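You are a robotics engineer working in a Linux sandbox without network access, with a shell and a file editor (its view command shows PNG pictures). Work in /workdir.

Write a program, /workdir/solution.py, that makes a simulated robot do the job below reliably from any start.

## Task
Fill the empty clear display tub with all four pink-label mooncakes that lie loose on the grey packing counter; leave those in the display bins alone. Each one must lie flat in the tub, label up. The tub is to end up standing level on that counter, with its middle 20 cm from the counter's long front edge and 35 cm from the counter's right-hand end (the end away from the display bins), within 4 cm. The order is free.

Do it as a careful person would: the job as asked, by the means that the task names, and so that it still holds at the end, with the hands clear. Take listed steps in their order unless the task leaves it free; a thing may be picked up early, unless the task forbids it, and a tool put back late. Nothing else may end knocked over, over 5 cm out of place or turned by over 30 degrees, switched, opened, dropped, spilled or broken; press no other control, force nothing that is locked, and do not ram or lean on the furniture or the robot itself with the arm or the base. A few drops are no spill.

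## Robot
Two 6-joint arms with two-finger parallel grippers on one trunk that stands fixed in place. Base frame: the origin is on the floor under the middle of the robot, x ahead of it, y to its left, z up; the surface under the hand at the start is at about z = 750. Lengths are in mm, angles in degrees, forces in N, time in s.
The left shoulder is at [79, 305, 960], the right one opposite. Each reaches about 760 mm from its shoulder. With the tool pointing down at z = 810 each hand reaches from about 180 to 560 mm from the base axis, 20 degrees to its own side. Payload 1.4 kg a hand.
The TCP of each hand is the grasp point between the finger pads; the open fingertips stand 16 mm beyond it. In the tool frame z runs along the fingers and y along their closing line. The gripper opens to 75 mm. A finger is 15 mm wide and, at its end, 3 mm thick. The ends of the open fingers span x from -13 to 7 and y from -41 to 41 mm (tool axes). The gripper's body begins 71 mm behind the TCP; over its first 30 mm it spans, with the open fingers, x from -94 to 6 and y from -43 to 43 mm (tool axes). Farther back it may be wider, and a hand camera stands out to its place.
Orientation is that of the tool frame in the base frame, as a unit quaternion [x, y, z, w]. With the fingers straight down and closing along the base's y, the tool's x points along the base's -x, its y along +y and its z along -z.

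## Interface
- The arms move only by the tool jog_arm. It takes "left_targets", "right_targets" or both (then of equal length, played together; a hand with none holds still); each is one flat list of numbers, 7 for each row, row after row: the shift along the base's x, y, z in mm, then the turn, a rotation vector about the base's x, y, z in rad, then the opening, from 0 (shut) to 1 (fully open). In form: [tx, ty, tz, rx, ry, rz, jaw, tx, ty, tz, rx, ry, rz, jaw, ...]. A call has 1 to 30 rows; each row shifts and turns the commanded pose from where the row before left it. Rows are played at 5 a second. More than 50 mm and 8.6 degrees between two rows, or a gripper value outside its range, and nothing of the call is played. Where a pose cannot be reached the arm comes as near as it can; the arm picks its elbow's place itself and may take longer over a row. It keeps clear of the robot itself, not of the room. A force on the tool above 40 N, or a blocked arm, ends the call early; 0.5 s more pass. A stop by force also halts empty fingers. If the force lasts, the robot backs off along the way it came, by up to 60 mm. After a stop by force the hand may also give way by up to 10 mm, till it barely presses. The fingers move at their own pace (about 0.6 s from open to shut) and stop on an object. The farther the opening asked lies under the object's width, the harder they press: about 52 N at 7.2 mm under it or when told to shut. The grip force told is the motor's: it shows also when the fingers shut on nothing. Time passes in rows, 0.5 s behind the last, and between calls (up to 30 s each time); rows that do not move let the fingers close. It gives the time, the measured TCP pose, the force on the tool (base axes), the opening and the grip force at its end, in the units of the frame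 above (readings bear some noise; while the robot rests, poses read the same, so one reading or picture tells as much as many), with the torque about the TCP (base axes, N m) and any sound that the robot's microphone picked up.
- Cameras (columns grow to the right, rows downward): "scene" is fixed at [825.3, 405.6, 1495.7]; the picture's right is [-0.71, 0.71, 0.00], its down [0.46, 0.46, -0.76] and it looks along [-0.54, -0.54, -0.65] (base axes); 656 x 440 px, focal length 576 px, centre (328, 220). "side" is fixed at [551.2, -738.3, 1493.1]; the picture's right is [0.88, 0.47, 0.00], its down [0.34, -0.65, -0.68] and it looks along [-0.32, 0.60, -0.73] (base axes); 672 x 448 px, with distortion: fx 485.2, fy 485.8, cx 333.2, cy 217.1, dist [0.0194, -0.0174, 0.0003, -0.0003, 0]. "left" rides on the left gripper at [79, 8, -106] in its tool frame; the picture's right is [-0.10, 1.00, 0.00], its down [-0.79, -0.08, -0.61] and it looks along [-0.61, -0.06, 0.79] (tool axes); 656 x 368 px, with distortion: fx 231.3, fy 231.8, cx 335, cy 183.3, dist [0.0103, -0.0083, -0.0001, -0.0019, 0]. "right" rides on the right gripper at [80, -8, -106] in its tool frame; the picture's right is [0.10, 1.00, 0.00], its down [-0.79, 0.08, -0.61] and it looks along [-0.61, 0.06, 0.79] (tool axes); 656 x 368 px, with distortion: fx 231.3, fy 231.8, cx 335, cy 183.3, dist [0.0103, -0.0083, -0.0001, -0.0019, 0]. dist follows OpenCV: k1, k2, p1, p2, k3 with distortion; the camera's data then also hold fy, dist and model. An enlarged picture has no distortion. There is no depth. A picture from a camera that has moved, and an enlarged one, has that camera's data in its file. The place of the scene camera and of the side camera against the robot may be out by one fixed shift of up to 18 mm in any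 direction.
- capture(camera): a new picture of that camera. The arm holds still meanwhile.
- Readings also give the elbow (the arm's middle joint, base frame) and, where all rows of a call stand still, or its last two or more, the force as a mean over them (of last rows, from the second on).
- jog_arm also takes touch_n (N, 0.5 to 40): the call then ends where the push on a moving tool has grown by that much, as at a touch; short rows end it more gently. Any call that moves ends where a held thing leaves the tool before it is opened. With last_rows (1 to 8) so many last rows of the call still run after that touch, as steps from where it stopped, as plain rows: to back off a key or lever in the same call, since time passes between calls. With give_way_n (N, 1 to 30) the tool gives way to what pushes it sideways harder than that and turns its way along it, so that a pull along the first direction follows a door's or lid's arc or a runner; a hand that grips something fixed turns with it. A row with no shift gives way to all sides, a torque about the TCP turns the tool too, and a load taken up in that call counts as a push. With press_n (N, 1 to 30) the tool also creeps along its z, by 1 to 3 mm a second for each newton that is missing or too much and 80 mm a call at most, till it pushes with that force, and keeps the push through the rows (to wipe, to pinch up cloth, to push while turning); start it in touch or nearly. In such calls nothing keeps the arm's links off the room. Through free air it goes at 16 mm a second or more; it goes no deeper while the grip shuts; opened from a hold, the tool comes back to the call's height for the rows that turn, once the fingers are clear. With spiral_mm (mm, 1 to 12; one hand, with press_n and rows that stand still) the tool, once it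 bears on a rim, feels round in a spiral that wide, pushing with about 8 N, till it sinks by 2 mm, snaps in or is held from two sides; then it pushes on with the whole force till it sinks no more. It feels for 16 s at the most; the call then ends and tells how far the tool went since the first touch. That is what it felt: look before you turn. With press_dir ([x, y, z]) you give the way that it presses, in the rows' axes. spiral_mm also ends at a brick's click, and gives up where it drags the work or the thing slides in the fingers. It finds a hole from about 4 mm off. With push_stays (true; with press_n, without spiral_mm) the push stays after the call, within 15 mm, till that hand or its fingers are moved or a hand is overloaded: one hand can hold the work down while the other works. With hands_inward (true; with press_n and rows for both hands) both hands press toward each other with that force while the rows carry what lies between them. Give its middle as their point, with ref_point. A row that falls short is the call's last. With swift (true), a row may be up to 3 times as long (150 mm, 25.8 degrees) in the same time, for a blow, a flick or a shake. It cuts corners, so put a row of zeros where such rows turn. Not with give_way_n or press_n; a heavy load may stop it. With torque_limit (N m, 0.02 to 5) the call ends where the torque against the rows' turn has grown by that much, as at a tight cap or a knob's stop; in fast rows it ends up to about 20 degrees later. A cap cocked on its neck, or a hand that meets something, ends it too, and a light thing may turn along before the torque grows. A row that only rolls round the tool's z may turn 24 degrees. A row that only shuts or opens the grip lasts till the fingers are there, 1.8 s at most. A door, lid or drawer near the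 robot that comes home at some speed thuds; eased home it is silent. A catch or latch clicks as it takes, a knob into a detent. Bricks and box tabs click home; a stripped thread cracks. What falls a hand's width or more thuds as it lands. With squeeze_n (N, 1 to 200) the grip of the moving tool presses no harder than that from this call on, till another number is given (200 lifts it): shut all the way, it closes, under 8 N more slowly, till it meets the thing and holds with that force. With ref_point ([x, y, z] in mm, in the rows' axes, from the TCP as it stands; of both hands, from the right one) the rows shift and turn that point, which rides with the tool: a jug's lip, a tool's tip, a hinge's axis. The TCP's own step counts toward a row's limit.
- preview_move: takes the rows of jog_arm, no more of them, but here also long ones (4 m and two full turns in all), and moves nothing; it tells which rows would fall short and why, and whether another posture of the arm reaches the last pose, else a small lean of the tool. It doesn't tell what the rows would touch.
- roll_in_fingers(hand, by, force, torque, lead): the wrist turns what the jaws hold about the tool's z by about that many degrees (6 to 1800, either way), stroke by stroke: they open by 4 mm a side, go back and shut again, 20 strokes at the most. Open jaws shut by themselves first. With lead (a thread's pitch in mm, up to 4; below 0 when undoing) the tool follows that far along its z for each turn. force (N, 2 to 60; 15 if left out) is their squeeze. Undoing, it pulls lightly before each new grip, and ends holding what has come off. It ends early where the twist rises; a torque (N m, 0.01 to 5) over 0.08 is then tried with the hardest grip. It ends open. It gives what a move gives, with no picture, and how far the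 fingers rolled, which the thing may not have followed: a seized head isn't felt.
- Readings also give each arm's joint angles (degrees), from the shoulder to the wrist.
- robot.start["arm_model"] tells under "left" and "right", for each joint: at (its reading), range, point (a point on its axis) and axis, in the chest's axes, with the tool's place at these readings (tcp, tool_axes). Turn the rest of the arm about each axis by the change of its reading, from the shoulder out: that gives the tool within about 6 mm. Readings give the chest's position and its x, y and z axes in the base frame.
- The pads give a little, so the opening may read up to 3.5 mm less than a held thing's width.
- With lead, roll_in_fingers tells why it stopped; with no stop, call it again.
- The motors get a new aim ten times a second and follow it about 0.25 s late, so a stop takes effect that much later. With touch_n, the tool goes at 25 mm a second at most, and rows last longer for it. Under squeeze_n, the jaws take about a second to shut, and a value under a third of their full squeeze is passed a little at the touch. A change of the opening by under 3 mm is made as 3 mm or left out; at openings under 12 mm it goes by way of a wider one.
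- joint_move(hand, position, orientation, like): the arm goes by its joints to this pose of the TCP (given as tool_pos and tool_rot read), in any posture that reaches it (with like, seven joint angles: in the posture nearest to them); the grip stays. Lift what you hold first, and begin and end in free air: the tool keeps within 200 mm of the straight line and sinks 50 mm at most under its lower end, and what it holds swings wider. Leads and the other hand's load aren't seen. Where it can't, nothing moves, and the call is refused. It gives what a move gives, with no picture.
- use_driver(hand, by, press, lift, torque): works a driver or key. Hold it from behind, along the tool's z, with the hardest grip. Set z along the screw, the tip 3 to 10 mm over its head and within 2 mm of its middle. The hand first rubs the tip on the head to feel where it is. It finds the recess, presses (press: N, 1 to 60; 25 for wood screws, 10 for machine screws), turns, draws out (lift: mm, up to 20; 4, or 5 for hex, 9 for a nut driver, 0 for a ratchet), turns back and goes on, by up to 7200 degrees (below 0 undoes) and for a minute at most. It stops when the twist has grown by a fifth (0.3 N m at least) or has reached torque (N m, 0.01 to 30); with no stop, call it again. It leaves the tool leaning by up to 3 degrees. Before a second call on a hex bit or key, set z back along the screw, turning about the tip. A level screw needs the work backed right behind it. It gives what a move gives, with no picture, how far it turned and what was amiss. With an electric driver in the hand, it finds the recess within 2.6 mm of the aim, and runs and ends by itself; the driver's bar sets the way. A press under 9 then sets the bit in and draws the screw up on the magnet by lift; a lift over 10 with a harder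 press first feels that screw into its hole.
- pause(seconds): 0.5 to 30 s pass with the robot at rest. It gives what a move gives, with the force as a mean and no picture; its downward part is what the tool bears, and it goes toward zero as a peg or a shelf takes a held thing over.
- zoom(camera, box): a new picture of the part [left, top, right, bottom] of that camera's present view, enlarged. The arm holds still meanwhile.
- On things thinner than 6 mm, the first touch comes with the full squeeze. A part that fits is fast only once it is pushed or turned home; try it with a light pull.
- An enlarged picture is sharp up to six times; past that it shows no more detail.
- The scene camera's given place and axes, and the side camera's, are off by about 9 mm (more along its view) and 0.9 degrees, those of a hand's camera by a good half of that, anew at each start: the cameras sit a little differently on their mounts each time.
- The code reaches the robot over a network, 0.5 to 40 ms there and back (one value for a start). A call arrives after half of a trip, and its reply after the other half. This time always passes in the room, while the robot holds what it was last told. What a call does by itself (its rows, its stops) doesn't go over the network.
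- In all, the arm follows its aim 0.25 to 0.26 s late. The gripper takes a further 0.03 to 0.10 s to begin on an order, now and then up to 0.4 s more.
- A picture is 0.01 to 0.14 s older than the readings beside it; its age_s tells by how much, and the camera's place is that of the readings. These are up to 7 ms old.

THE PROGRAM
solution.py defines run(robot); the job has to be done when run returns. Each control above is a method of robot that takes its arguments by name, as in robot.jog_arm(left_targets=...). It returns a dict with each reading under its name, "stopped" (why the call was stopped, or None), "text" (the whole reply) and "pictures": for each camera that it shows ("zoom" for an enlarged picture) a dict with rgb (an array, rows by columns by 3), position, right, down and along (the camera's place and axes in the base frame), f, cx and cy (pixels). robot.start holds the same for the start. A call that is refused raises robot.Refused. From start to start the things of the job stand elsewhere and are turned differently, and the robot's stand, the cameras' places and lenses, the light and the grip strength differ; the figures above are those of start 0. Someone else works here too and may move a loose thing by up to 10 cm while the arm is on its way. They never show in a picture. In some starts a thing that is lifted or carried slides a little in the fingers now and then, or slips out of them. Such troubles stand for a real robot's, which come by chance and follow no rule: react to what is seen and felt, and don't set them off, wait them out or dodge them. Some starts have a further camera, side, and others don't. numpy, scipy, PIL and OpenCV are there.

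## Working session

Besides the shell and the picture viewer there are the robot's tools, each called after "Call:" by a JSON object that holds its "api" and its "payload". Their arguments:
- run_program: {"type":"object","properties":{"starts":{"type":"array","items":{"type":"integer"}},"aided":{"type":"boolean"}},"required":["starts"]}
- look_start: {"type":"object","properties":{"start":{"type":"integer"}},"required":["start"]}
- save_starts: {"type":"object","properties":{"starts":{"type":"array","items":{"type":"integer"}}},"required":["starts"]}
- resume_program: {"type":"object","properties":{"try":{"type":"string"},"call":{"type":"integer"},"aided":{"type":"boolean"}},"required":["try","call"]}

Start 0 reads:
clock: 0.0
left_tool_pos: [310.8, 373.8, 980.9]
left_tool_rot: [-0.003, 1.0, 0.005, -0.001]
left_contact_force: [0.3, -0.4, 0.3]
left_moment: [0.03, 0.0, 0.03]
left_width: 75.0
left_gripper_force: 0.1
left_joint angles: [-13.8, 6.9, 0.0, 97.1, 76.0, 90.6, -13.4]
left_elbow: [110.0, 311.9, 1221.8]
right_tool_pos: [283.6, -273.5, 980.9]
right_tool_rot: [0.0, 1.0, 0.004, 0.0]
right_contact_force: [1.0, -1.1, -0.3]
right_moment: [-0.03, 0.01, 0.07]
right_width: 75.0
right_gripper_force: 0.1
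right_joint angles: [5.4, -0.8, 0.0, 105.2, 75.5, 89.6, 5.4]
right_elbow: [75.8, -297.9, 1224.0]
chest position: [0.0, 0.1, 959.9]
chest axes: [[1.0, -0.0002, 0.0], [0.0002, 1.0, 0.0], [0.0, 0.0, 1.0]]
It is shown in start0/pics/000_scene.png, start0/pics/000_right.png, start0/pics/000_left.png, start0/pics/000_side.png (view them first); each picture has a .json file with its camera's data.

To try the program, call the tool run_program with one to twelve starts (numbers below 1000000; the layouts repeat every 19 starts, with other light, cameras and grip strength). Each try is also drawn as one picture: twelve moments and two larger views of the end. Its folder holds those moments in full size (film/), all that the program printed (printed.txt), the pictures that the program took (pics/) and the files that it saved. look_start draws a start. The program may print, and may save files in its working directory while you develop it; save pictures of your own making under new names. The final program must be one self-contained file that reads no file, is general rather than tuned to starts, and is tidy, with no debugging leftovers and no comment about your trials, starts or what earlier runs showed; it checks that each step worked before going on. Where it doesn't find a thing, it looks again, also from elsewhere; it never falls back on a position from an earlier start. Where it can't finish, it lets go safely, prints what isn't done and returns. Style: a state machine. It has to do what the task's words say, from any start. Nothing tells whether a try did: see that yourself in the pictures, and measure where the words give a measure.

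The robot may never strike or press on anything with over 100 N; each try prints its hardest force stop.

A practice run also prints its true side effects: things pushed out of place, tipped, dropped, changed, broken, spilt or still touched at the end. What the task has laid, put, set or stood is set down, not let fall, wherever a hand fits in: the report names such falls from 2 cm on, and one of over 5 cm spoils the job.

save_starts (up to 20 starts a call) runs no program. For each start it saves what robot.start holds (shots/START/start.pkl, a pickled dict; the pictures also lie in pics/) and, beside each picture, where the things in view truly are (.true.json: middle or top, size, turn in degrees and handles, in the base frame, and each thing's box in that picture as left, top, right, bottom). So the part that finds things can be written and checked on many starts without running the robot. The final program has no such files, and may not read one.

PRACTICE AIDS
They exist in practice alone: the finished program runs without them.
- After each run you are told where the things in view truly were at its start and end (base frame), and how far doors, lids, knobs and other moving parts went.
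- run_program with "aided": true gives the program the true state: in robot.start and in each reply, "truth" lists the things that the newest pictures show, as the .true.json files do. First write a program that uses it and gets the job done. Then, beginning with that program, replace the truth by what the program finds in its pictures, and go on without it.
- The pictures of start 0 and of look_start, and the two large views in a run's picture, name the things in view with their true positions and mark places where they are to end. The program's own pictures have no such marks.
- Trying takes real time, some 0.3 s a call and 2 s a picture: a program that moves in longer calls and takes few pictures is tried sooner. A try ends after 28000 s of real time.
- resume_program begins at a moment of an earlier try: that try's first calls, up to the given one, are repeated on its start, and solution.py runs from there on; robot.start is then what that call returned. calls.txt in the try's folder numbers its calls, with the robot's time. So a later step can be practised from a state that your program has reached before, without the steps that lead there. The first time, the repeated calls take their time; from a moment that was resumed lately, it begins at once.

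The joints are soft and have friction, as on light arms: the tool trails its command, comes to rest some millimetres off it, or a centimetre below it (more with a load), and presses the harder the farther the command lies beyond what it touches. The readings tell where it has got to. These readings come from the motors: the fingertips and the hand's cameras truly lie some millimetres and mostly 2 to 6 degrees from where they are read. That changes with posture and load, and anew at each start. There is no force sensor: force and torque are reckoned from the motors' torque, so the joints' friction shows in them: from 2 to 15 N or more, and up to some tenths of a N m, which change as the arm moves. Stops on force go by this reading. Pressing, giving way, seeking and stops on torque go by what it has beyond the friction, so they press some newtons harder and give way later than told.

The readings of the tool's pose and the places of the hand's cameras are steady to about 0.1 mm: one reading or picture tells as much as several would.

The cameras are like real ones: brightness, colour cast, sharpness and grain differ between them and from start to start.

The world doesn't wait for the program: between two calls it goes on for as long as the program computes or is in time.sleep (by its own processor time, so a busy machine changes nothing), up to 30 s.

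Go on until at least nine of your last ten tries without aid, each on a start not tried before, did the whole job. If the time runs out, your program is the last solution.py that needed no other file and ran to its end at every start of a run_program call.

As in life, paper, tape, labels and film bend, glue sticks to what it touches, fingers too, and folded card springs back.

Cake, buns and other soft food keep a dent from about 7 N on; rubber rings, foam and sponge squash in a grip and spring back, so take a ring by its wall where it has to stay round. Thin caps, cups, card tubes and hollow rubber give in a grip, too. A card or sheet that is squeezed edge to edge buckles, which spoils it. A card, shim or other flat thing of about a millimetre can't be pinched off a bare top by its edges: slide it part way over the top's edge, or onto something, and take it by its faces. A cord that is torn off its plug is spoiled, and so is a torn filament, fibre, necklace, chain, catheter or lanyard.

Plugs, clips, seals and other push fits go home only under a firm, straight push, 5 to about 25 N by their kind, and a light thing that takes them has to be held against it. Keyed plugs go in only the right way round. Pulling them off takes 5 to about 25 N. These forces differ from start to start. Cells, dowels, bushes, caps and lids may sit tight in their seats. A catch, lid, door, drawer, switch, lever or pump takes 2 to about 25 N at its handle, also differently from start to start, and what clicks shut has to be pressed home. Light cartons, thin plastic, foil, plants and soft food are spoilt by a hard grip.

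```bash
cd /workdir; ls -laR . | head -50; cat start0/pics/*.json; nproc; free -g; python3 -c "import cv2, scipy, numpy; print(cv2.__version__, scipy.__version__, numpy.__version__)"; python3 --version; pip list 2>/dev/null
```

```text
.:
total 16
drwxr-xr-x  4 agent agent 4096 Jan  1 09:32 .
drwxr-xr-x 22 root  root  4096 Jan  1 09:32 ..
drwxr-xr-x  2 agent agent 4096 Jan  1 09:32 pics
drwxr-xr-x  3 agent agent 4096 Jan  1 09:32 start0

./pics:
total 8
drwxr-xr-x 2 agent agent 4096 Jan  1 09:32 .
drwxr-xr-x 4 agent agent 4096 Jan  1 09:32 ..

./start0:
total 12
drwxr-xr-x 3 agent agent 4096 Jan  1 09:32 .
drwxr-xr-x 4 agent agent 4096 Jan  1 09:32 ..
drwxr-xr-x 2 agent agent 4096 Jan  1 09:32 pics

./start0/pics:
total 1544
drwxr-xr-x 2 agent agent   4096 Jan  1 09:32 .
drwxr-xr-x 3 agent agent   4096 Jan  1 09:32 ..
-rw-r--r-- 1 agent agent    277 Jan  1  1970 000_left.json
-rw-r--r-- 1 agent agent 304294 Jan  1  1970 000_left.png
-rw-r--r-- 1 agent agent    275 Jan  1  1970 000_right.json
-rw-r--r-- 1 agent agent 353902 Jan  1  1970 000_right.png
-rw-r--r-- 1 agent agent    196 Jan  1  1970 000_scene.json
-rw-r--r-- 1 agent agent 457825 Jan  1  1970 000_scene.png
-rw-r--r-- 1 agent agent    275 Jan  1  1970 000_side.json
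-rw-r--r-- 1 agent agent 433803 Jan  1  1970 000_side.png
{"position": [231.5, 379.9, 1087.9], "right": [0.0903, 0.9959, 0.0118], "down": [0.7896, -0.0788, 0.6085], "along": [0.6069, -0.0457, -0.7934], "f": 231.3, "cx": 335.0, "cy": 183.3, "fy": 231.8, "dist": [0.0103, -0.0083, -0.0001, -0.0019, 0], "model": "radial", "age_s": 0.026}{"position": [203.4, -282.2, 1087.5], "right": [-0.099, 0.9951, 0.009], "down": [0.7874, 0.0728, 0.6121], "along": [0.6084, 0.0677, -0.7907], "f": 231.3, "cx": 335.0, "cy": 183.3, "fy": 231.8, "dist": [0.0103, -0.0083, -0.0001, -0.0019, 0], "model": "radial", "age_s": 0.046}{"position": [825.3, 405.6, 1495.7], "right": [-0.7064, 0.7078, 0.0], "down": [0.4595, 0.4586, -0.7606], "along": [-0.5384, -0.5373, -0.6492], "f": 575.8, "cx": 328.0, "cy": 220.0, "age_s": 0.049}{"position": [551.2, -738.3, 1493.1], "right": [0.8828, 0.4698, 0.0], "down": [0.3437, -0.6459, -0.6817], "along": [-0.3203, 0.6018, -0.7316], "f": 485.2, "cx": 333.2, "cy": 217.1, "fy": 485.8, "dist": [0.0194, -0.0174, 0.0003, -0.0003, 0], "model": "radial", "age_s": 0.047}2
               total        used        free      shared  buff/cache   available
Mem:               3           0           3           0           0           3
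Swap:              0           0           0
4.12.0 1.16.1 2.3.5
Python 3.13.15
```

View /workdir/start0/pics/000_scene.png

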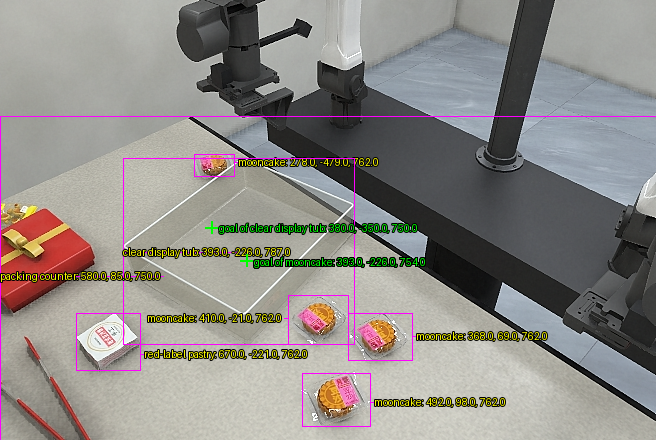

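View /workdir/start0/pics/000_side.png

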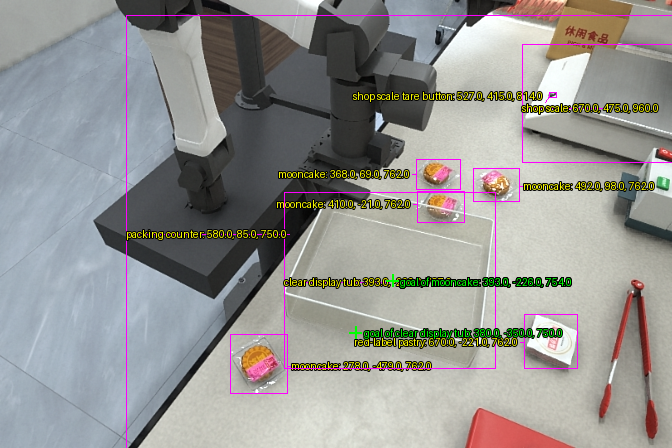

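View /workdir/start0/pics/000_left.png

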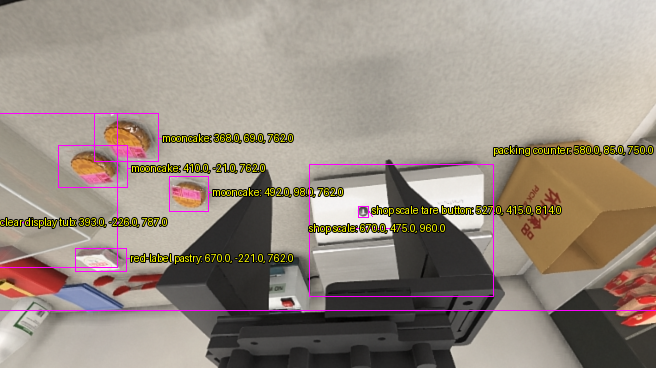

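View /workdir/start0/pics/000_right.png

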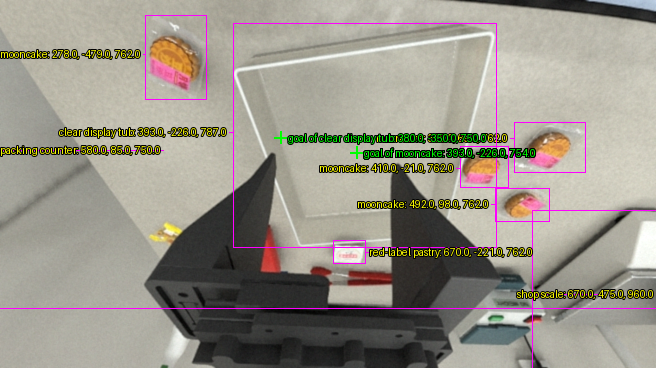

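Call:
{"api": "save_starts", "payload": {"starts": [0,1,2,3,4,5,6,7,8,9,10,11,12,13,14,15,16,17,18]}}

```text
shots/0: start.pkl, pics/000_scene.true.json, pics/000_right.true.json, pics/000_left.true.json, pics/000_side.true.json
shots/1: start.pkl, pics/000_scene.true.json, pics/000_right.true.json, pics/000_left.true.json, pics/000_side.true.json
shots/2: start.pkl, pics/000_scene.true.json, pics/000_right.true.json, pics/000_left.true.json, pics/000_side.true.json
shots/3: start.pkl, pics/000_scene.true.json, pics/000_right.true.json, pics/000_left.true.json, pics/000_side.true.json
shots/4: start.pkl, pics/000_scene.true.json, pics/000_right.true.json, pics/000_left.true.json, pics/000_side.true.json
shots/5: start.pkl, pics/000_scene.true.json, pics/000_right.true.json, pics/000_left.true.json, pics/000_side.true.json
shots/6: start.pkl, pics/000_scene.true.json, pics/000_right.true.json, pics/000_left.true.json, pics/000_side.true.json
shots/7: start.pkl, pics/000_scene.true.json, pics/000_right.true.json, pics/000_left.true.json, pics/000_side.true.json
shots/8: start.pkl, pics/000_scene.true.json, pics/000_right.true.json, pics/000_left.true.json, pics/000_side.true.json
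shots/9: start.pkl, pics/000_scene.true.json, pics/000_right.true.json, pics/000_left.true.json, pics/000_side.true.json
shots/10: start.pkl, pics/000_scene.true.json, pics/000_right.true.json, pics/000_left.true.json, pics/000_side.true.json
shots/11: start.pkl, pics/000_scene.true.json, pics/000_right.true.json, pics/000_left.true.json, pics/000_side.true.json
shots/12: start.pkl, pics/000_scene.true.json, pics/000_right.true.json, pics/000_left.true.json, pics/000_side.true.json
shots/13: start.pkl, pics/000_scene.true.json, pics/000_right.true.json, pics/000_left.true.json, pics/000_side.true.json
shots/14: start.pkl, pics/000_scene.true.json, pics/000_right.true.json, pics/000_left.true.json, pics/000_side.true.json
shots/15: start.pkl, pics/000_scene.true.json, pics/000_right.true.json, pics/000_left.true.json, pics/000_side.true.json
shots/16: start.pkl, pics/000_scene.true.json, pics/000_right.true.json, pics/000_left.true.json, pics/000_side.true.json
shots/17: start.pkl, pics/000_scene.true.json, pics/000_right.true.json, pics/000_left.true.json, pics/000_side.true.json
shots/18: start.pkl, pics/000_scene.true.json, pics/000_right.true.json, pics/000_left.true.json, pics/000_side.true.json
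```

```bash
cd /workdir; ls shots/0 shots/0/pics; cat shots/0/pics/000_scene.true.json; echo; cat shots/0/pics/000_left.true.json; echo; python3 -c "
import pickle,numpy as np
d=pickle.load(open('shots/0/start.pkl','rb'))
def show(d,i=0):
    for k,v in d.items():
        if isinstance(v,dict): print(' '*i,k); show(v,i+2)
        elif isinstance(v,np.ndarray): print(' '*i,k,v.shape,v.dtype)
        else: print(' '*i,k,repr(v))
show(d)
"
```

```text
shots/0:
pics
start.pkl

shots/0/pics:
000_left.json
000_left.png
000_left.true.json
000_right.json
000_right.png
000_right.true.json
000_scene.json
000_scene.png
000_scene.true.json
000_side.json
000_side.png
000_side.true.json
{"time_s": 0.0, "things": [{"name": "mooncake", "centre": [368.0, 69.0, 762.0], "size": [84.0, 61.0, 25.0], "yaw": -13.0, "tilt": 0, "foot_top_z": [750.0, 775.0], "box": [348, 313, 412, 360]}, {"name": "clear display tub", "top": [393.0, -226.0, 754.0], "size": [300.0, 254.0], "yaw": 11.0}, {"name": "mooncake", "centre": [410.0, -21.0, 762.0], "size": [84.0, 61.0, 25.0], "yaw": 0.0, "tilt": 0, "foot_top_z": [750.0, 775.0], "box": [288, 295, 348, 344]}, {"name": "mooncake", "centre": [278.0, -479.0, 762.0], "size": [84.0, 61.0, 25.0], "yaw": -26.0, "tilt": 0, "foot_top_z": [750.0, 775.0], "box": [194, 154, 234, 176]}, {"name": "mooncake", "centre": [492.0, 98.0, 762.0], "size": [84.0, 61.0, 25.0], "yaw": 156.0, "tilt": 0, "foot_top_z": [750.0, 775.0], "box": [302, 373, 370, 426]}, {"name": "clear display tub", "centre": [393.0, -226.0, 787.0], "size": [310.0, 265.0, 75.0], "yaw": 11.0, "tilt": 0, "foot_top_z": [750.0, 825.0], "box": [123, 158, 354, 344]}, {"name": "packing counter", "top": [580.0, 85.0, 750.0], "size": [1550.0, 760.0], "yaw": -90.0, "box": [0, 116, 656, 440]}, {"name": "shop scale tare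 button", "centre": [527.0, 415.0, 814.0], "handles": [[526.0, 415.0, 816.0]], "moves": "slides", "axis": [0.51, 0.0, -0.86], "now": -0.0, "shut_open": [0.0, 2.0]}, {"name": "shop scale", "centre": [670.0, 475.0, 960.0], "size": [320.0, 360.0, 420.0], "yaw": -90.0, "tilt": 0, "foot_top_z": [750.0, 1170.0]}, {"name": "red-label pastry", "centre": [670.0, -221.0, 762.0], "size": [68.0, 68.0, 24.0], "yaw": -90.0, "tilt": 0, "foot_top_z": [750.0, 774.0], "box": [76, 313, 140, 370]}]}
{"time_s": 0.0, "things": [{"name": "mooncake", "centre": [368.0, 69.0, 762.0], "size": [84.0, 61.0, 25.0], "yaw": -13.0, "tilt": 0, "foot_top_z": [750.0, 775.0], "box": [94, 113, 158, 161]}, {"name": "clear display tub", "top": [393.0, -226.0, 754.0], "size": [300.0, 254.0], "yaw": 11.0}, {"name": "mooncake", "centre": [410.0, -21.0, 762.0], "size": [84.0, 61.0, 25.0], "yaw": 0.0, "tilt": 0, "foot_top_z": [750.0, 775.0], "box": [58, 145, 127, 187]}, {"name": "mooncake", "centre": [278.0, -479.0, 762.0], "size": [84.0, 61.0, 25.0], "yaw": -26.0, "tilt": 0, "foot_top_z": [750.0, 775.0]}, {"name": "mooncake", "centre": [492.0, 98.0, 762.0], "size": [84.0, 61.0, 25.0], "yaw": 156.0, "tilt": 0, "foot_top_z": [750.0, 775.0], "box": [169, 176, 208, 211]}, {"name": "clear display tub", "centre": [393.0, -226.0, 787.0], "size": [310.0, 265.0, 75.0], "yaw": 11.0, "tilt": 0, "foot_top_z": [750.0, 825.0], "box": [-9, 113, 117, 267]}, {"name": "packing counter", "top": [580.0, 85.0, 750.0], "size": [1550.0, 760.0], "yaw": -90.0, "box": [-7, -8, 670, 310]}, {"name": "shop scale tare button", "centre": [527.0, 415.0, 814.0], "handles": [[526.0, 415.0, 816.0]], "moves": "slides", "axis": [0.51, 0.0, -0.86], "now": -0.0, "shut_open": [0.0, 2.0], "box": [358, 206, 368, 217]}, {"name": "shop scale", "centre": [670.0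, 475.0, 960.0], "size": [320.0, 360.0, 420.0], "yaw": -90.0, "tilt": 0, "foot_top_z": [750.0, 1170.0], "box": [309, 164, 493, 296]}, {"name": "red-label pastry", "centre": [670.0, -221.0, 762.0], "size": [68.0, 68.0, 24.0], "yaw": -90.0, "tilt": 0, "foot_top_z": [750.0, 774.0], "box": [75, 248, 126, 271]}]}
 stopped None
 text 'clock: 0.0\nleft_tool_pos: [310.8, 373.8, 980.9]\nleft_tool_rot: [-0.003, 1.0, 0.005, -0.001]\nleft_contact_force: [0.3, -0.4, 0.3]\nleft_moment: [0.03, 0.0, 0.03]\nleft_width: 75.0\nleft_gripper_force: 0.1\nleft_joint angles: [-13.8, 6.9, 0.0, 97.1, 76.0, 90.6, -13.4]\nleft_elbow: [110.0, 311.9, 1221.8]\nright_tool_pos: [283.6, -273.5, 980.9]\nright_tool_rot: [0.0, 1.0, 0.004, 0.0]\nright_contact_force: [1.0, -1.1, -0.3]\nright_moment: [-0.03, 0.01, 0.07]\nright_width: 75.0\nright_gripper_force: 0.1\nright_joint angles: [5.4, -0.8, 0.0, 105.2, 75.5, 89.6, 5.4]\nright_elbow: [75.8, -297.9, 1224.0]\nchest position: [0.0, 0.1, 959.9]\nchest axes: [[1.0, -0.0002, 0.0], [0.0002, 1.0, 0.0], [0.0, 0.0, 1.0]]'
 clock 0.0
 left_tool_pos [310.8, 373.8, 980.9]
 left_tool_rot [-0.003, 1.0, 0.005, -0.001]
 left_contact_force [0.3, -0.4, 0.3]
 left_moment [0.03, 0.0, 0.03]
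 left_width 75.0
 left_gripper_force 0.1
 left_joint angles [-13.8, 6.9, 0.0, 97.1, 76.0, 90.6, -13.4]
 left_elbow [110.0, 311.9, 1221.8]
 right_tool_pos [283.6, -273.5, 980.9]
 right_tool_rot [0.0, 1.0, 0.004, 0.0]
 right_contact_force [1.0, -1.1, -0.3]
 right_moment [-0.03, 0.01, 0.07]
 right_width 75.0
 right_gripper_force 0.1
 right_joint angles [5.4, -0.8, 0.0, 105.2, 75.5, 89.6, 5.4]
 right_elbow [75.8, -297.9, 1224.0]
 chest position [0.0, 0.1, 959.9]
 chest axes [[1.0, -0.0002, 0.0], [0.0002, 1.0, 0.0], [0.0, 0.0, 1.0]]
 pictures
   scene
     position (3,) float64
     right (3,) float64
     down (3,) float64
     along (3,) float64
     f 575.8
     cx 328.0
     cy 220.0
     age_s 0.049
     rgb (440, 656, 3) uint8
   right
     position (3,) float64
     right (3,) float64
     down (3,) float64
     along (3,) float64
     f 231.3
     cx 335.0
     cy 183.3
     fy 231.8
     dist (5,) float64
     model 'radial'
     age_s 0.046
     rgb (368, 656, 3) uint8
   left
     position (3,) float64
     right (3,) float64
     down (3,) float64
     along (3,) float64
     f 231.3
     cx 335.0
     cy 183.3
     fy 231.8
     dist (5,) float64
     model 'radial'
     age_s 0.026
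     rgb (368, 656, 3) uint8
   side
     position (3,) float64
     right (3,) float64
     down (3,) float64
     along (3,) float64
     f 485.2
     cx 333.2
     cy 217.1
     fy 485.8
     dist (5,) float64
     model 'radial'
     age_s 0.047
     rgb (448, 672, 3) uint8
 arm_model
   left
     at [-13.78, 6.87, 0.0, 97.09, 76.02, 90.61, -13.41]
     range [[-148.0, 173.0], [-88.0, 118.0], [0.0, 0.0], [2.0, 175.0], [-88.0, 88.0], [2.0, 178.0], [-118.0, 118.0]]
     point [[60.0, 300.0, -40.9], [79.4, 304.7, 0.0], [79.4, 304.7, 0.0], [110.1, 312.3, 262.1], [355.1, 372.3, 261.2], [393.5, 381.8, 187.2], [355.0, 372.7, 151.9]]
     axis [[0.0, 0.0, -1.0], [-0.2381, 0.9712, 0.0], [0.0, 0.0, 0.0], [-0.2381, 0.9712, 0.0], [-0.2381, 0.9712, 0.0], [0.9712, 0.2381, 0.0003], [0.0022, -0.0103, 0.9999]]
     slides [False, False, False, False, False, False, False]
     tcp [310.7, 373.8, 21.0]
     tool_axes [[-1.0, -0.0064, 0.0021], [-0.0064, 0.9999, 0.0104], [-0.0022, 0.0103, -0.9999]]
   right
     at [5.43, -0.79, 0.0, 105.17, 75.52, 89.58, 5.39]
     range [[-148.0, 173.0], [-88.0, 118.0], [0.0, 0.0], [2.0, 175.0], [-88.0, 88.0], [2.0, 178.0], [-118.0, 118.0]]
     point [[60.0, -300.0, -40.9], [79.9, -298.1, 0.0], [79.9, -298.1, 0.0], [76.3, -298.4, 264.0], [327.4, -274.6, 261.2], [366.8, -270.9, 187.3], [327.5, -274.3, 151.9]]
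     axis [[0.0, 0.0, 1.0], [-0.0946, 0.9955, 0.0], [0.0, 0.0, 0.0], [-0.0946, 0.9955, 0.0], [-0.0946, 0.9955, 0.0], [-0.9955, -0.0946, -0.0015], [0.0008, 0.0075, -1.0]]
     slides [False, False, False, False, False, False, False]
     tcp [283.7, -273.4, 20.9]
     tool_axes [[-1.0, -0.0007, -0.0008], [-0.0007, 1.0, 0.0075], [0.0008, 0.0075, -1.0]]
```

```bash
cd /workdir; cat > summ.py <<'E'
import pickle,json,sys,numpy as np,os
for s in sorted(map(int,os.listdir('shots'))):
    d=pickle.load(open(f'shots/{s}/start.pkl','rb'))
    T={}
    for c in d['pictures']:
        t=json.load(open(f'shots/{s}/pics/000_{c}.true.json'))
        for th in t['things']:
            T[(th['name'],tuple(th.get('centre',th.get('top'))))]=th
    print('==',s,list(d['pictures']),d['left_tool_pos'],d['right_tool_pos'],d['chest position'],d['pictures']['scene']['position'],d['pictures']['scene']['f'],d['pictures']['scene']['rgb'].shape,d['pictures']['left']['f'],d['pictures']['left']['rgb'].shape)
    for k in sorted(T):
        th=T[k]
        if 'button' in k[0] or (k[0]=='clear display tub' and 'top' in th): continue
        print('   ',k,th.get('size'),th.get('yaw'),th.get('tilt'))
E
python3 summ.py
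```

```text
== 0 ['scene', 'right', 'left', 'side'] [310.8, 373.8, 980.9] [283.6, -273.5, 980.9] [0.0, 0.1, 959.9] [ 825.3  405.6 1495.7] 575.8 (440, 656, 3) 231.3 (368, 656, 3)
    ('clear display tub', (393.0, -226.0, 787.0)) [310.0, 265.0, 75.0] 11.0 0
    ('mooncake', (278.0, -479.0, 762.0)) [84.0, 61.0, 25.0] -26.0 0
    ('mooncake', (368.0, 69.0, 762.0)) [84.0, 61.0, 25.0] -13.0 0
    ('mooncake', (410.0, -21.0, 762.0)) [84.0, 61.0, 25.0] 0.0 0
    ('mooncake', (492.0, 98.0, 762.0)) [84.0, 61.0, 25.0] 156.0 0
    ('packing counter', (580.0, 85.0, 750.0)) [1550.0, 760.0] -90.0 None
    ('red-label pastry', (670.0, -221.0, 762.0)) [68.0, 68.0, 24.0] -90.0 0
    ('shop scale', (670.0, 475.0, 960.0)) [320.0, 360.0, 420.0] -90.0 0
== 1 ['scene', 'right', 'left', 'side'] [274.3, -8.9, 982.8] [305.8, -370.1, 980.9] [-0.1, 0.0, 959.9] [ 778.3  149.3 1621.6] 412.7 (440, 656, 3) 231.3 (368, 656, 3)
    ('clear display tub', (431.0, -238.0, 787.0)) [310.0, 265.0, 75.0] -12.0 0
    ('mooncake', (277.0, -563.0, 762.0)) [84.0, 61.0, 25.0] -7.0 0
    ('mooncake', (402.0, 100.0, 762.0)) [84.0, 61.0, 25.0] -161.0 0
    ('mooncake', (518.0, -14.0, 762.0)) [84.0, 61.0, 25.0] 12.0 0
    ('mooncake', (653.0, 25.0, 762.0)) [84.0, 61.0, 25.0] 128.0 0
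    ('packing counter', (630.0, 85.0, 750.0)) [1550.0, 760.0] -90.0 None
== 2 ['scene', 'right', 'left', 'side'] [276.8, 448.1, 980.0] [306.8, -128.4, 981.5] [-0.1, 0.2, 960.0] [ 867.6 -376.8 1674.1] 526.8 (440, 656, 3) 231.3 (368, 656, 3)
    ('clear display tub', (371.0, -94.0, 787.0)) [310.0, 265.0, 75.0] -88.0 0
    ('mooncake', (363.0, 265.0, 762.0)) [84.0, 61.0, 25.0] -104.0 0
    ('mooncake', (407.0, -417.0, 762.0)) [84.0, 61.0, 25.0] -177.0 0
    ('mooncake', (475.0, 192.0, 762.0)) [84.0, 61.0, 25.0] 15.0 0
    ('mooncake', (736.0, 137.0, 762.0)) [84.0, 61.0, 25.0] -45.0 0
    ('packing counter', (630.0, 185.0, 750.0)) [1550.0, 760.0] -90.0 None
== 3 ['scene', 'right', 'left', 'side'] [323.5, 225.4, 980.9] [265.9, -57.5, 982.1] [0.1, 0.1, 960.0] [ 766.   483.7 1610.5] 486.6 (440, 656, 3) 231.3 (368, 656, 3)
    ('clear display tub', (458.0, 2.0, 787.0)) [310.0, 265.0, 75.0] 83.0 0
    ('mooncake', (281.0, -327.0, 762.0)) [84.0, 61.0, 25.0] -76.0 0
    ('mooncake', (283.0, 387.0, 762.0)) [84.0, 61.0, 25.0] 149.0 0
    ('mooncake', (391.0, 270.0, 762.0)) [84.0, 61.0, 25.0] -173.0 0
    ('mooncake', (571.0, 277.0, 762.0)) [84.0, 61.0, 25.0] -155.0 0
    ('packing counter', (630.0, 135.0, 750.0)) [1550.0, 760.0] -90.0 None
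== 4 ['scene', 'right', 'left', 'side'] [295.0, 150.6, 981.1] [306.7, -128.3, 981.8] [0.0, -0.1, 960.1] [ 861.1  189.6 1573.1] 524.3 (440, 656, 3) 231.3 (368, 656, 3)
    ('clear display tub', (485.0, -94.0, 787.0)) [310.0, 265.0, 75.0] 175.0 0
    ('mooncake', (303.0, 290.0, 762.0)) [84.0, 61.0, 25.0] -93.0 0
    ('mooncake', (350.0, -293.0, 762.0)) [84.0, 61.0, 25.0] -18.0 0
    ('mooncake', (417.0, 307.0, 762.0)) [84.0, 61.0, 25.0] 132.0 0
    ('mooncake', (566.0, 203.0, 762.0)) [84.0, 61.0, 25.0] 105.0 0
    ('packing counter', (630.0, 85.0, 750.0)) [1550.0, 760.0] -90.0 None
== 5 ['scene', 'right', 'left', 'side'] [260.5, 87.4, 1015.0] [353.4, -246.2, 981.2] [-0.3, 0.0, 960.0] [ 809.2  321.3 1530.8] 480.5 (440, 656, 3) 231.3 (368, 656, 3)
    ('clear display tub', (410.0, -129.0, 787.0)) [310.0, 265.0, 75.0] 11.0 0
    ('mooncake', (266.0, 151.0, 762.0)) [84.0, 61.0, 25.0] 177.0 0
    ('mooncake', (329.0, -364.0, 762.0)) [84.0, 61.0, 25.0] 170.0 0
    ('mooncake', (466.0, 224.0, 762.0)) [84.0, 61.0, 25.0] 57.0 0
    ('mooncake', (579.0, 237.0, 762.0)) [84.0, 61.0, 25.0] 109.0 0
    ('packing counter', (630.0, 135.0, 750.0)) [1550.0, 760.0] -90.0 None
== 6 ['scene', 'right', 'left', 'side'] [267.4, 58.8, 1012.2] [327.9, -218.9, 981.4] [-0.0, 0.3, 960.0] [ 922.7 -255.7 1587.2] 502.3 (440, 656, 3) 231.3 (368, 656, 3)
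    ('clear display tub', (439.0, -181.0, 787.0)) [310.0, 265.0, 75.0] -1.0 0
    ('mooncake', (368.0, 17.0, 762.0)) [84.0, 61.0, 25.0] 176.0 0
    ('mooncake', (410.0, -489.0, 762.0)) [84.0, 61.0, 25.0] 12.0 0
    ('mooncake', (491.0, 139.0, 762.0)) [84.0, 61.0, 25.0] -54.0 0
    ('mooncake', (684.0, 83.0, 762.0)) [84.0, 61.0, 25.0] 38.0 0
    ('packing counter', (680.0, 135.0, 750.0)) [1550.0, 760.0] -90.0 None
== 7 ['scene', 'right', 'left', 'side'] [339.9, 200.1, 981.6] [261.9, -76.0, 981.8] [-0.1, 0.1, 960.1] [ 847.9 -469.8 1466.5] 541.2 (440, 656, 3) 231.3 (368, 656, 3)
    ('clear display tub', (476.0, -32.0, 787.0)) [310.0, 265.0, 75.0] 7.0 0
    ('mooncake', (390.0, 196.0, 762.0)) [84.0, 61.0, 25.0] -2.0 0
    ('mooncake', (461.0, -255.0, 762.0)) [84.0, 61.0, 25.0] -52.0 0
    ('mooncake', (496.0, 231.0, 762.0)) [84.0, 61.0, 25.0] -117.0 0
    ('mooncake', (672.0, 319.0, 762.0)) [84.0, 61.0, 25.0] -143.0 0
    ('packing counter', (680.0, 185.0, 750.0)) [1550.0, 760.0] -90.0 None
== 8 ['scene', 'right', 'left', 'side'] [266.3, 462.1, 1025.0] [311.3, -116.8, 981.5] [-0.1, 0.1, 959.9] [ 877.   405.3 1644.3] 485.7 (440, 656, 3) 231.3 (368, 656, 3)
    ('clear display tub', (459.0, -53.0, 787.0)) [310.0, 265.0, 75.0] 8.0 0
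    ('mooncake', (349.0, -399.0, 762.0)) [84.0, 61.0, 25.0] 118.0 0
    ('mooncake', (404.0, 267.0, 762.0)) [84.0, 61.0, 25.0] 69.0 0
    ('mooncake', (540.0, 187.0, 762.0)) [84.0, 61.0, 25.0] -68.0 0
    ('mooncake', (659.0, 255.0, 762.0)) [84.0, 61.0, 25.0] 115.0 0
    ('packing counter', (680.0, 185.0, 750.0)) [1550.0, 760.0] -90.0 None
== 9 ['scene', 'right', 'left', 'side'] [265.8, 58.3, 981.1] [320.9, -227.8, 981.2] [0.1, 0.1, 960.1] [ 871.   136.3 1703.4] 419.1 (440, 656, 3) 231.3 (368, 656, 3)
    ('clear display tub', (354.0, -154.0, 787.0)) [310.0, 265.0, 75.0] 87.0 0
    ('mooncake', (299.0, 170.0, 762.0)) [84.0, 61.0, 25.0] 134.0 0
    ('mooncake', (324.0, -546.0, 762.0)) [84.0, 61.0, 25.0] -76.0 0
    ('mooncake', (462.0, 208.0, 762.0)) [84.0, 61.0, 25.0] 159.0 0
    ('mooncake', (700.0, 66.0, 762.0)) [84.0, 61.0, 25.0] 25.0 0
    ('packing counter', (630.0, 185.0, 750.0)) [1550.0, 760.0] -90.0 None
== 10 ['scene', 'right', 'left', 'side'] [331.0, 217.5, 981.5] [257.9, -87.5, 1018.3] [-0.0, -0.0, 960.0] [ 801.1 -373.5 1596.5] 519.0 (440, 656, 3) 231.3 (368, 656, 3)
    ('clear display tub', (341.0, 15.0, 787.0)) [310.0, 265.0, 75.0] 89.0 0
    ('mooncake', (291.0, -234.0, 762.0)) [84.0, 61.0, 25.0] 62.0 0
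    ('mooncake', (347.0, 369.0, 762.0)) [84.0, 61.0, 25.0] -62.0 0
    ('mooncake', (490.0, 235.0, 762.0)) [84.0, 61.0, 25.0] 101.0 0
    ('mooncake', (608.0, 248.0, 762.0)) [84.0, 61.0, 25.0] -39.0 0
    ('packing counter', (580.0, 85.0, 750.0)) [1550.0, 760.0] -90.0 None
    ('red-label pastry', (670.0, 39.0, 762.0)) [68.0, 68.0, 24.0] -90.0 0
== 11 ['scene', 'right', 'left', 'side'] [294.5, 155.6, 981.6] [268.5, -52.8, 1009.5] [0.2, -0.1, 960.1] [ 732.9  740.7 1398.9] 577.5 (440, 656, 3) 231.3 (368, 656, 3)
    ('clear display tub', (440.0, 65.0, 787.0)) [310.0, 265.0, 75.0] -90.0 0
    ('mooncake', (366.0, 421.0, 762.0)) [84.0, 61.0, 25.0] 73.0 0
    ('mooncake', (427.0, -184.0, 762.0)) [84.0, 61.0, 25.0] 131.0 0
    ('mooncake', (462.0, 293.0, 762.0)) [84.0, 61.0, 25.0] -18.0 0
    ('mooncake', (636.0, 230.0, 762.0)) [84.0, 61.0, 25.0] -1.0 0
    ('packing counter', (630.0, 135.0, 750.0)) [1550.0, 760.0] -90.0 None
== 12 ['scene', 'right', 'left', 'side'] [270.5, 43.4, 981.8] [293.8, -262.1, 1007.4] [0.2, -0.2, 960.0] [ 870.4 -649.  1401.6] 528.9 (440, 656, 3) 231.3 (368, 656, 3)
    ('clear display tub', (376.0, -188.0, 787.0)) [310.0, 265.0, 75.0] -88.0 0
    ('mooncake', (313.0, 162.0, 762.0)) [84.0, 61.0, 25.0] 58.0 0
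    ('mooncake', (421.0, -409.0, 762.0)) [84.0, 61.0, 25.0] 0.0 0
    ('mooncake', (483.0, 34.0, 762.0)) [84.0, 61.0, 25.0] -88.0 0
    ('mooncake', (636.0, 181.0, 762.0)) [84.0, 61.0, 25.0] 161.0 0
    ('packing counter', (630.0, 135.0, 750.0)) [1550.0, 760.0] -90.0 None
== 13 ['scene', 'right', 'left', 'side'] [308.9, 124.3, 981.5] [305.8, -130.0, 981.5] [0.1, -0.0, 960.1] [ 754.9 -677.4 1503.1] 494.7 (440, 656, 3) 231.3 (368, 656, 3)
    ('clear display tub', (405.0, -57.0, 787.0)) [310.0, 265.0, 75.0] -78.0 0
    ('mooncake', (274.0, -430.0, 762.0)) [84.0, 61.0, 25.0] 166.0 0
    ('mooncake', (286.0, 248.0, 762.0)) [84.0, 61.0, 25.0] 173.0 0
    ('mooncake', (504.0, 230.0, 762.0)) [84.0, 61.0, 25.0] 25.0 0
    ('mooncake', (637.0, 264.0, 762.0)) [84.0, 61.0, 25.0] -31.0 0
    ('packing counter', (630.0, 185.0, 750.0)) [1550.0, 760.0] -90.0 None
== 14 ['scene', 'right', 'left', 'side'] [271.1, 35.3, 982.2] [320.0, -229.6, 981.5] [0.0, 0.1, 960.0] [ 880.   336.9 1434.6] 427.5 (440, 656, 3) 231.3 (368, 656, 3)
    ('clear display tub', (450.0, -110.0, 787.0)) [310.0, 265.0, 75.0] -89.0 0
    ('mooncake', (282.0, -563.0, 762.0)) [84.0, 61.0, 25.0] -160.0 0
    ('mooncake', (346.0, 132.0, 762.0)) [84.0, 61.0, 25.0] -98.0 0
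    ('mooncake', (468.0, 129.0, 762.0)) [84.0, 61.0, 25.0] -155.0 0
    ('mooncake', (651.0, 113.0, 762.0)) [84.0, 61.0, 25.0] -7.0 0
    ('packing counter', (630.0, 135.0, 750.0)) [1550.0, 760.0] -90.0 None
== 15 ['scene', 'right', 'left', 'side'] [271.4, 35.4, 982.2] [329.6, -216.2, 981.5] [-0.3, 0.1, 960.1] [ 833.6  229.5 1587.9] 491.5 (440, 656, 3) 231.3 (368, 656, 3)
    ('clear display tub', (387.0, -207.0, 787.0)) [310.0, 265.0, 75.0] 87.0 0
    ('mooncake', (370.0, 193.0, 762.0)) [84.0, 61.0, 25.0] -75.0 0
    ('mooncake', (381.0, -443.0, 762.0)) [84.0, 61.0, 25.0] 175.0 0
    ('mooncake', (431.0, 50.0, 762.0)) [84.0, 61.0, 25.0] 130.0 0
    ('mooncake', (580.0, 158.0, 762.0)) [84.0, 61.0, 25.0] -173.0 0
    ('packing counter', (630.0, 135.0, 750.0)) [1550.0, 760.0] -90.0 None
== 16 ['scene', 'right', 'left', 'side'] [257.4, 465.5, 1020.6] [308.7, -124.3, 981.9] [-0.0, -0.2, 960.2] [ 793.1 -292.  1678.1] 578.7 (440, 656, 3) 231.3 (368, 656, 3)
    ('clear display tub', (422.0, -27.0, 787.0)) [310.0, 265.0, 75.0] 93.0 0
    ('mooncake', (328.0, -275.0, 762.0)) [84.0, 61.0, 25.0] -169.0 0
    ('mooncake', (427.0, 219.0, 762.0)) [84.0, 61.0, 25.0] 80.0 0
    ('mooncake', (530.0, 300.0, 762.0)) [84.0, 61.0, 25.0] -126.0 0
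    ('mooncake', (689.0, 186.0, 762.0)) [84.0, 61.0, 25.0] -97.0 0
    ('packing counter', (680.0, 135.0, 750.0)) [1550.0, 760.0] -90.0 None
== 17 ['scene', 'right', 'left', 'side'] [269.7, 45.5, 982.2] [326.7, -220.8, 981.5] [-0.1, -0.1, 960.0] [ 810.3 -788.  1471.1] 550.7 (440, 656, 3) 231.3 (368, 656, 3)
    ('clear display tub', (346.0, -129.0, 787.0)) [310.0, 265.0, 75.0] 90.0 0
    ('mooncake', (275.0, 211.0, 762.0)) [84.0, 61.0, 25.0] 131.0 0
    ('mooncake', (319.0, -527.0, 762.0)) [84.0, 61.0, 25.0] 155.0 0
    ('mooncake', (391.0, 209.0, 762.0)) [84.0, 61.0, 25.0] -165.0 0
    ('mooncake', (636.0, 154.0, 762.0)) [84.0, 61.0, 25.0] 43.0 0
    ('packing counter', (630.0, 185.0, 750.0)) [1550.0, 760.0] -90.0 None
== 18 ['scene', 'right', 'left', 'side'] [304.1, 141.3, 981.8] [313.7, -118.0, 981.9] [-0.1, 0.0, 960.1] [ 754.  -531.3 1448.7] 520.3 (440, 656, 3) 231.3 (368, 656, 3)
    ('clear display tub', (343.0, -71.0, 787.0)) [310.0, 265.0, 75.0] 87.0 0
    ('mooncake', (242.0, 206.0, 762.0)) [84.0, 61.0, 25.0] -14.0 0
    ('mooncake', (290.0, -319.0, 762.0)) [84.0, 61.0, 25.0] 155.0 0
    ('mooncake', (370.0, 274.0, 762.0)) [84.0, 61.0, 25.0] -94.0 0
    ('mooncake', (577.0, 259.0, 762.0)) [84.0, 61.0, 25.0] 145.0 0
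    ('packing counter', (580.0, 135.0, 750.0)) [1550.0, 760.0] -90.0 None
    ('red-label pastry', (670.0, 38.0, 762.0)) [68.0, 68.0, 24.0] -90.0 0
```

```bash
cd /workdir; cat > mont.py <<'E'
import pickle,sys,numpy as np,cv2
cam=sys.argv[1]; ss=list(map(int,sys.argv[3:]))
ims=[]
for s in ss:
    d=pickle.load(open(f'shots/{s}/start.pkl','rb'))
    im=d['pictures'][cam]['rgb'][:,:,::-1].copy()
    c=np.zeros((480 if cam in('scene','side') else 400,700,3),np.uint8); im=im[:c.shape[0],:700]; c[:im.shape[0],:im.shape[1]]=im
    cv2.putText(c,str(s),(5,25),0,0.8,(0,255,0),2)
    ims.append(c)
while len(ims)%3: ims.append(ims[0]*0)
cv2.imwrite(sys.argv[2],np.vstack([np.hstack(ims[i:i+3]) for i in range(0,len(ims),3)]))
E
mkdir -p tmp; python3 mont.py scene tmp/m1.png 0 1 2 3 4 5 6 7 8; python3 mont.py scene tmp/m2.png 9 10 11 12 13 14 15 16 17
```

```text
(no output)
```

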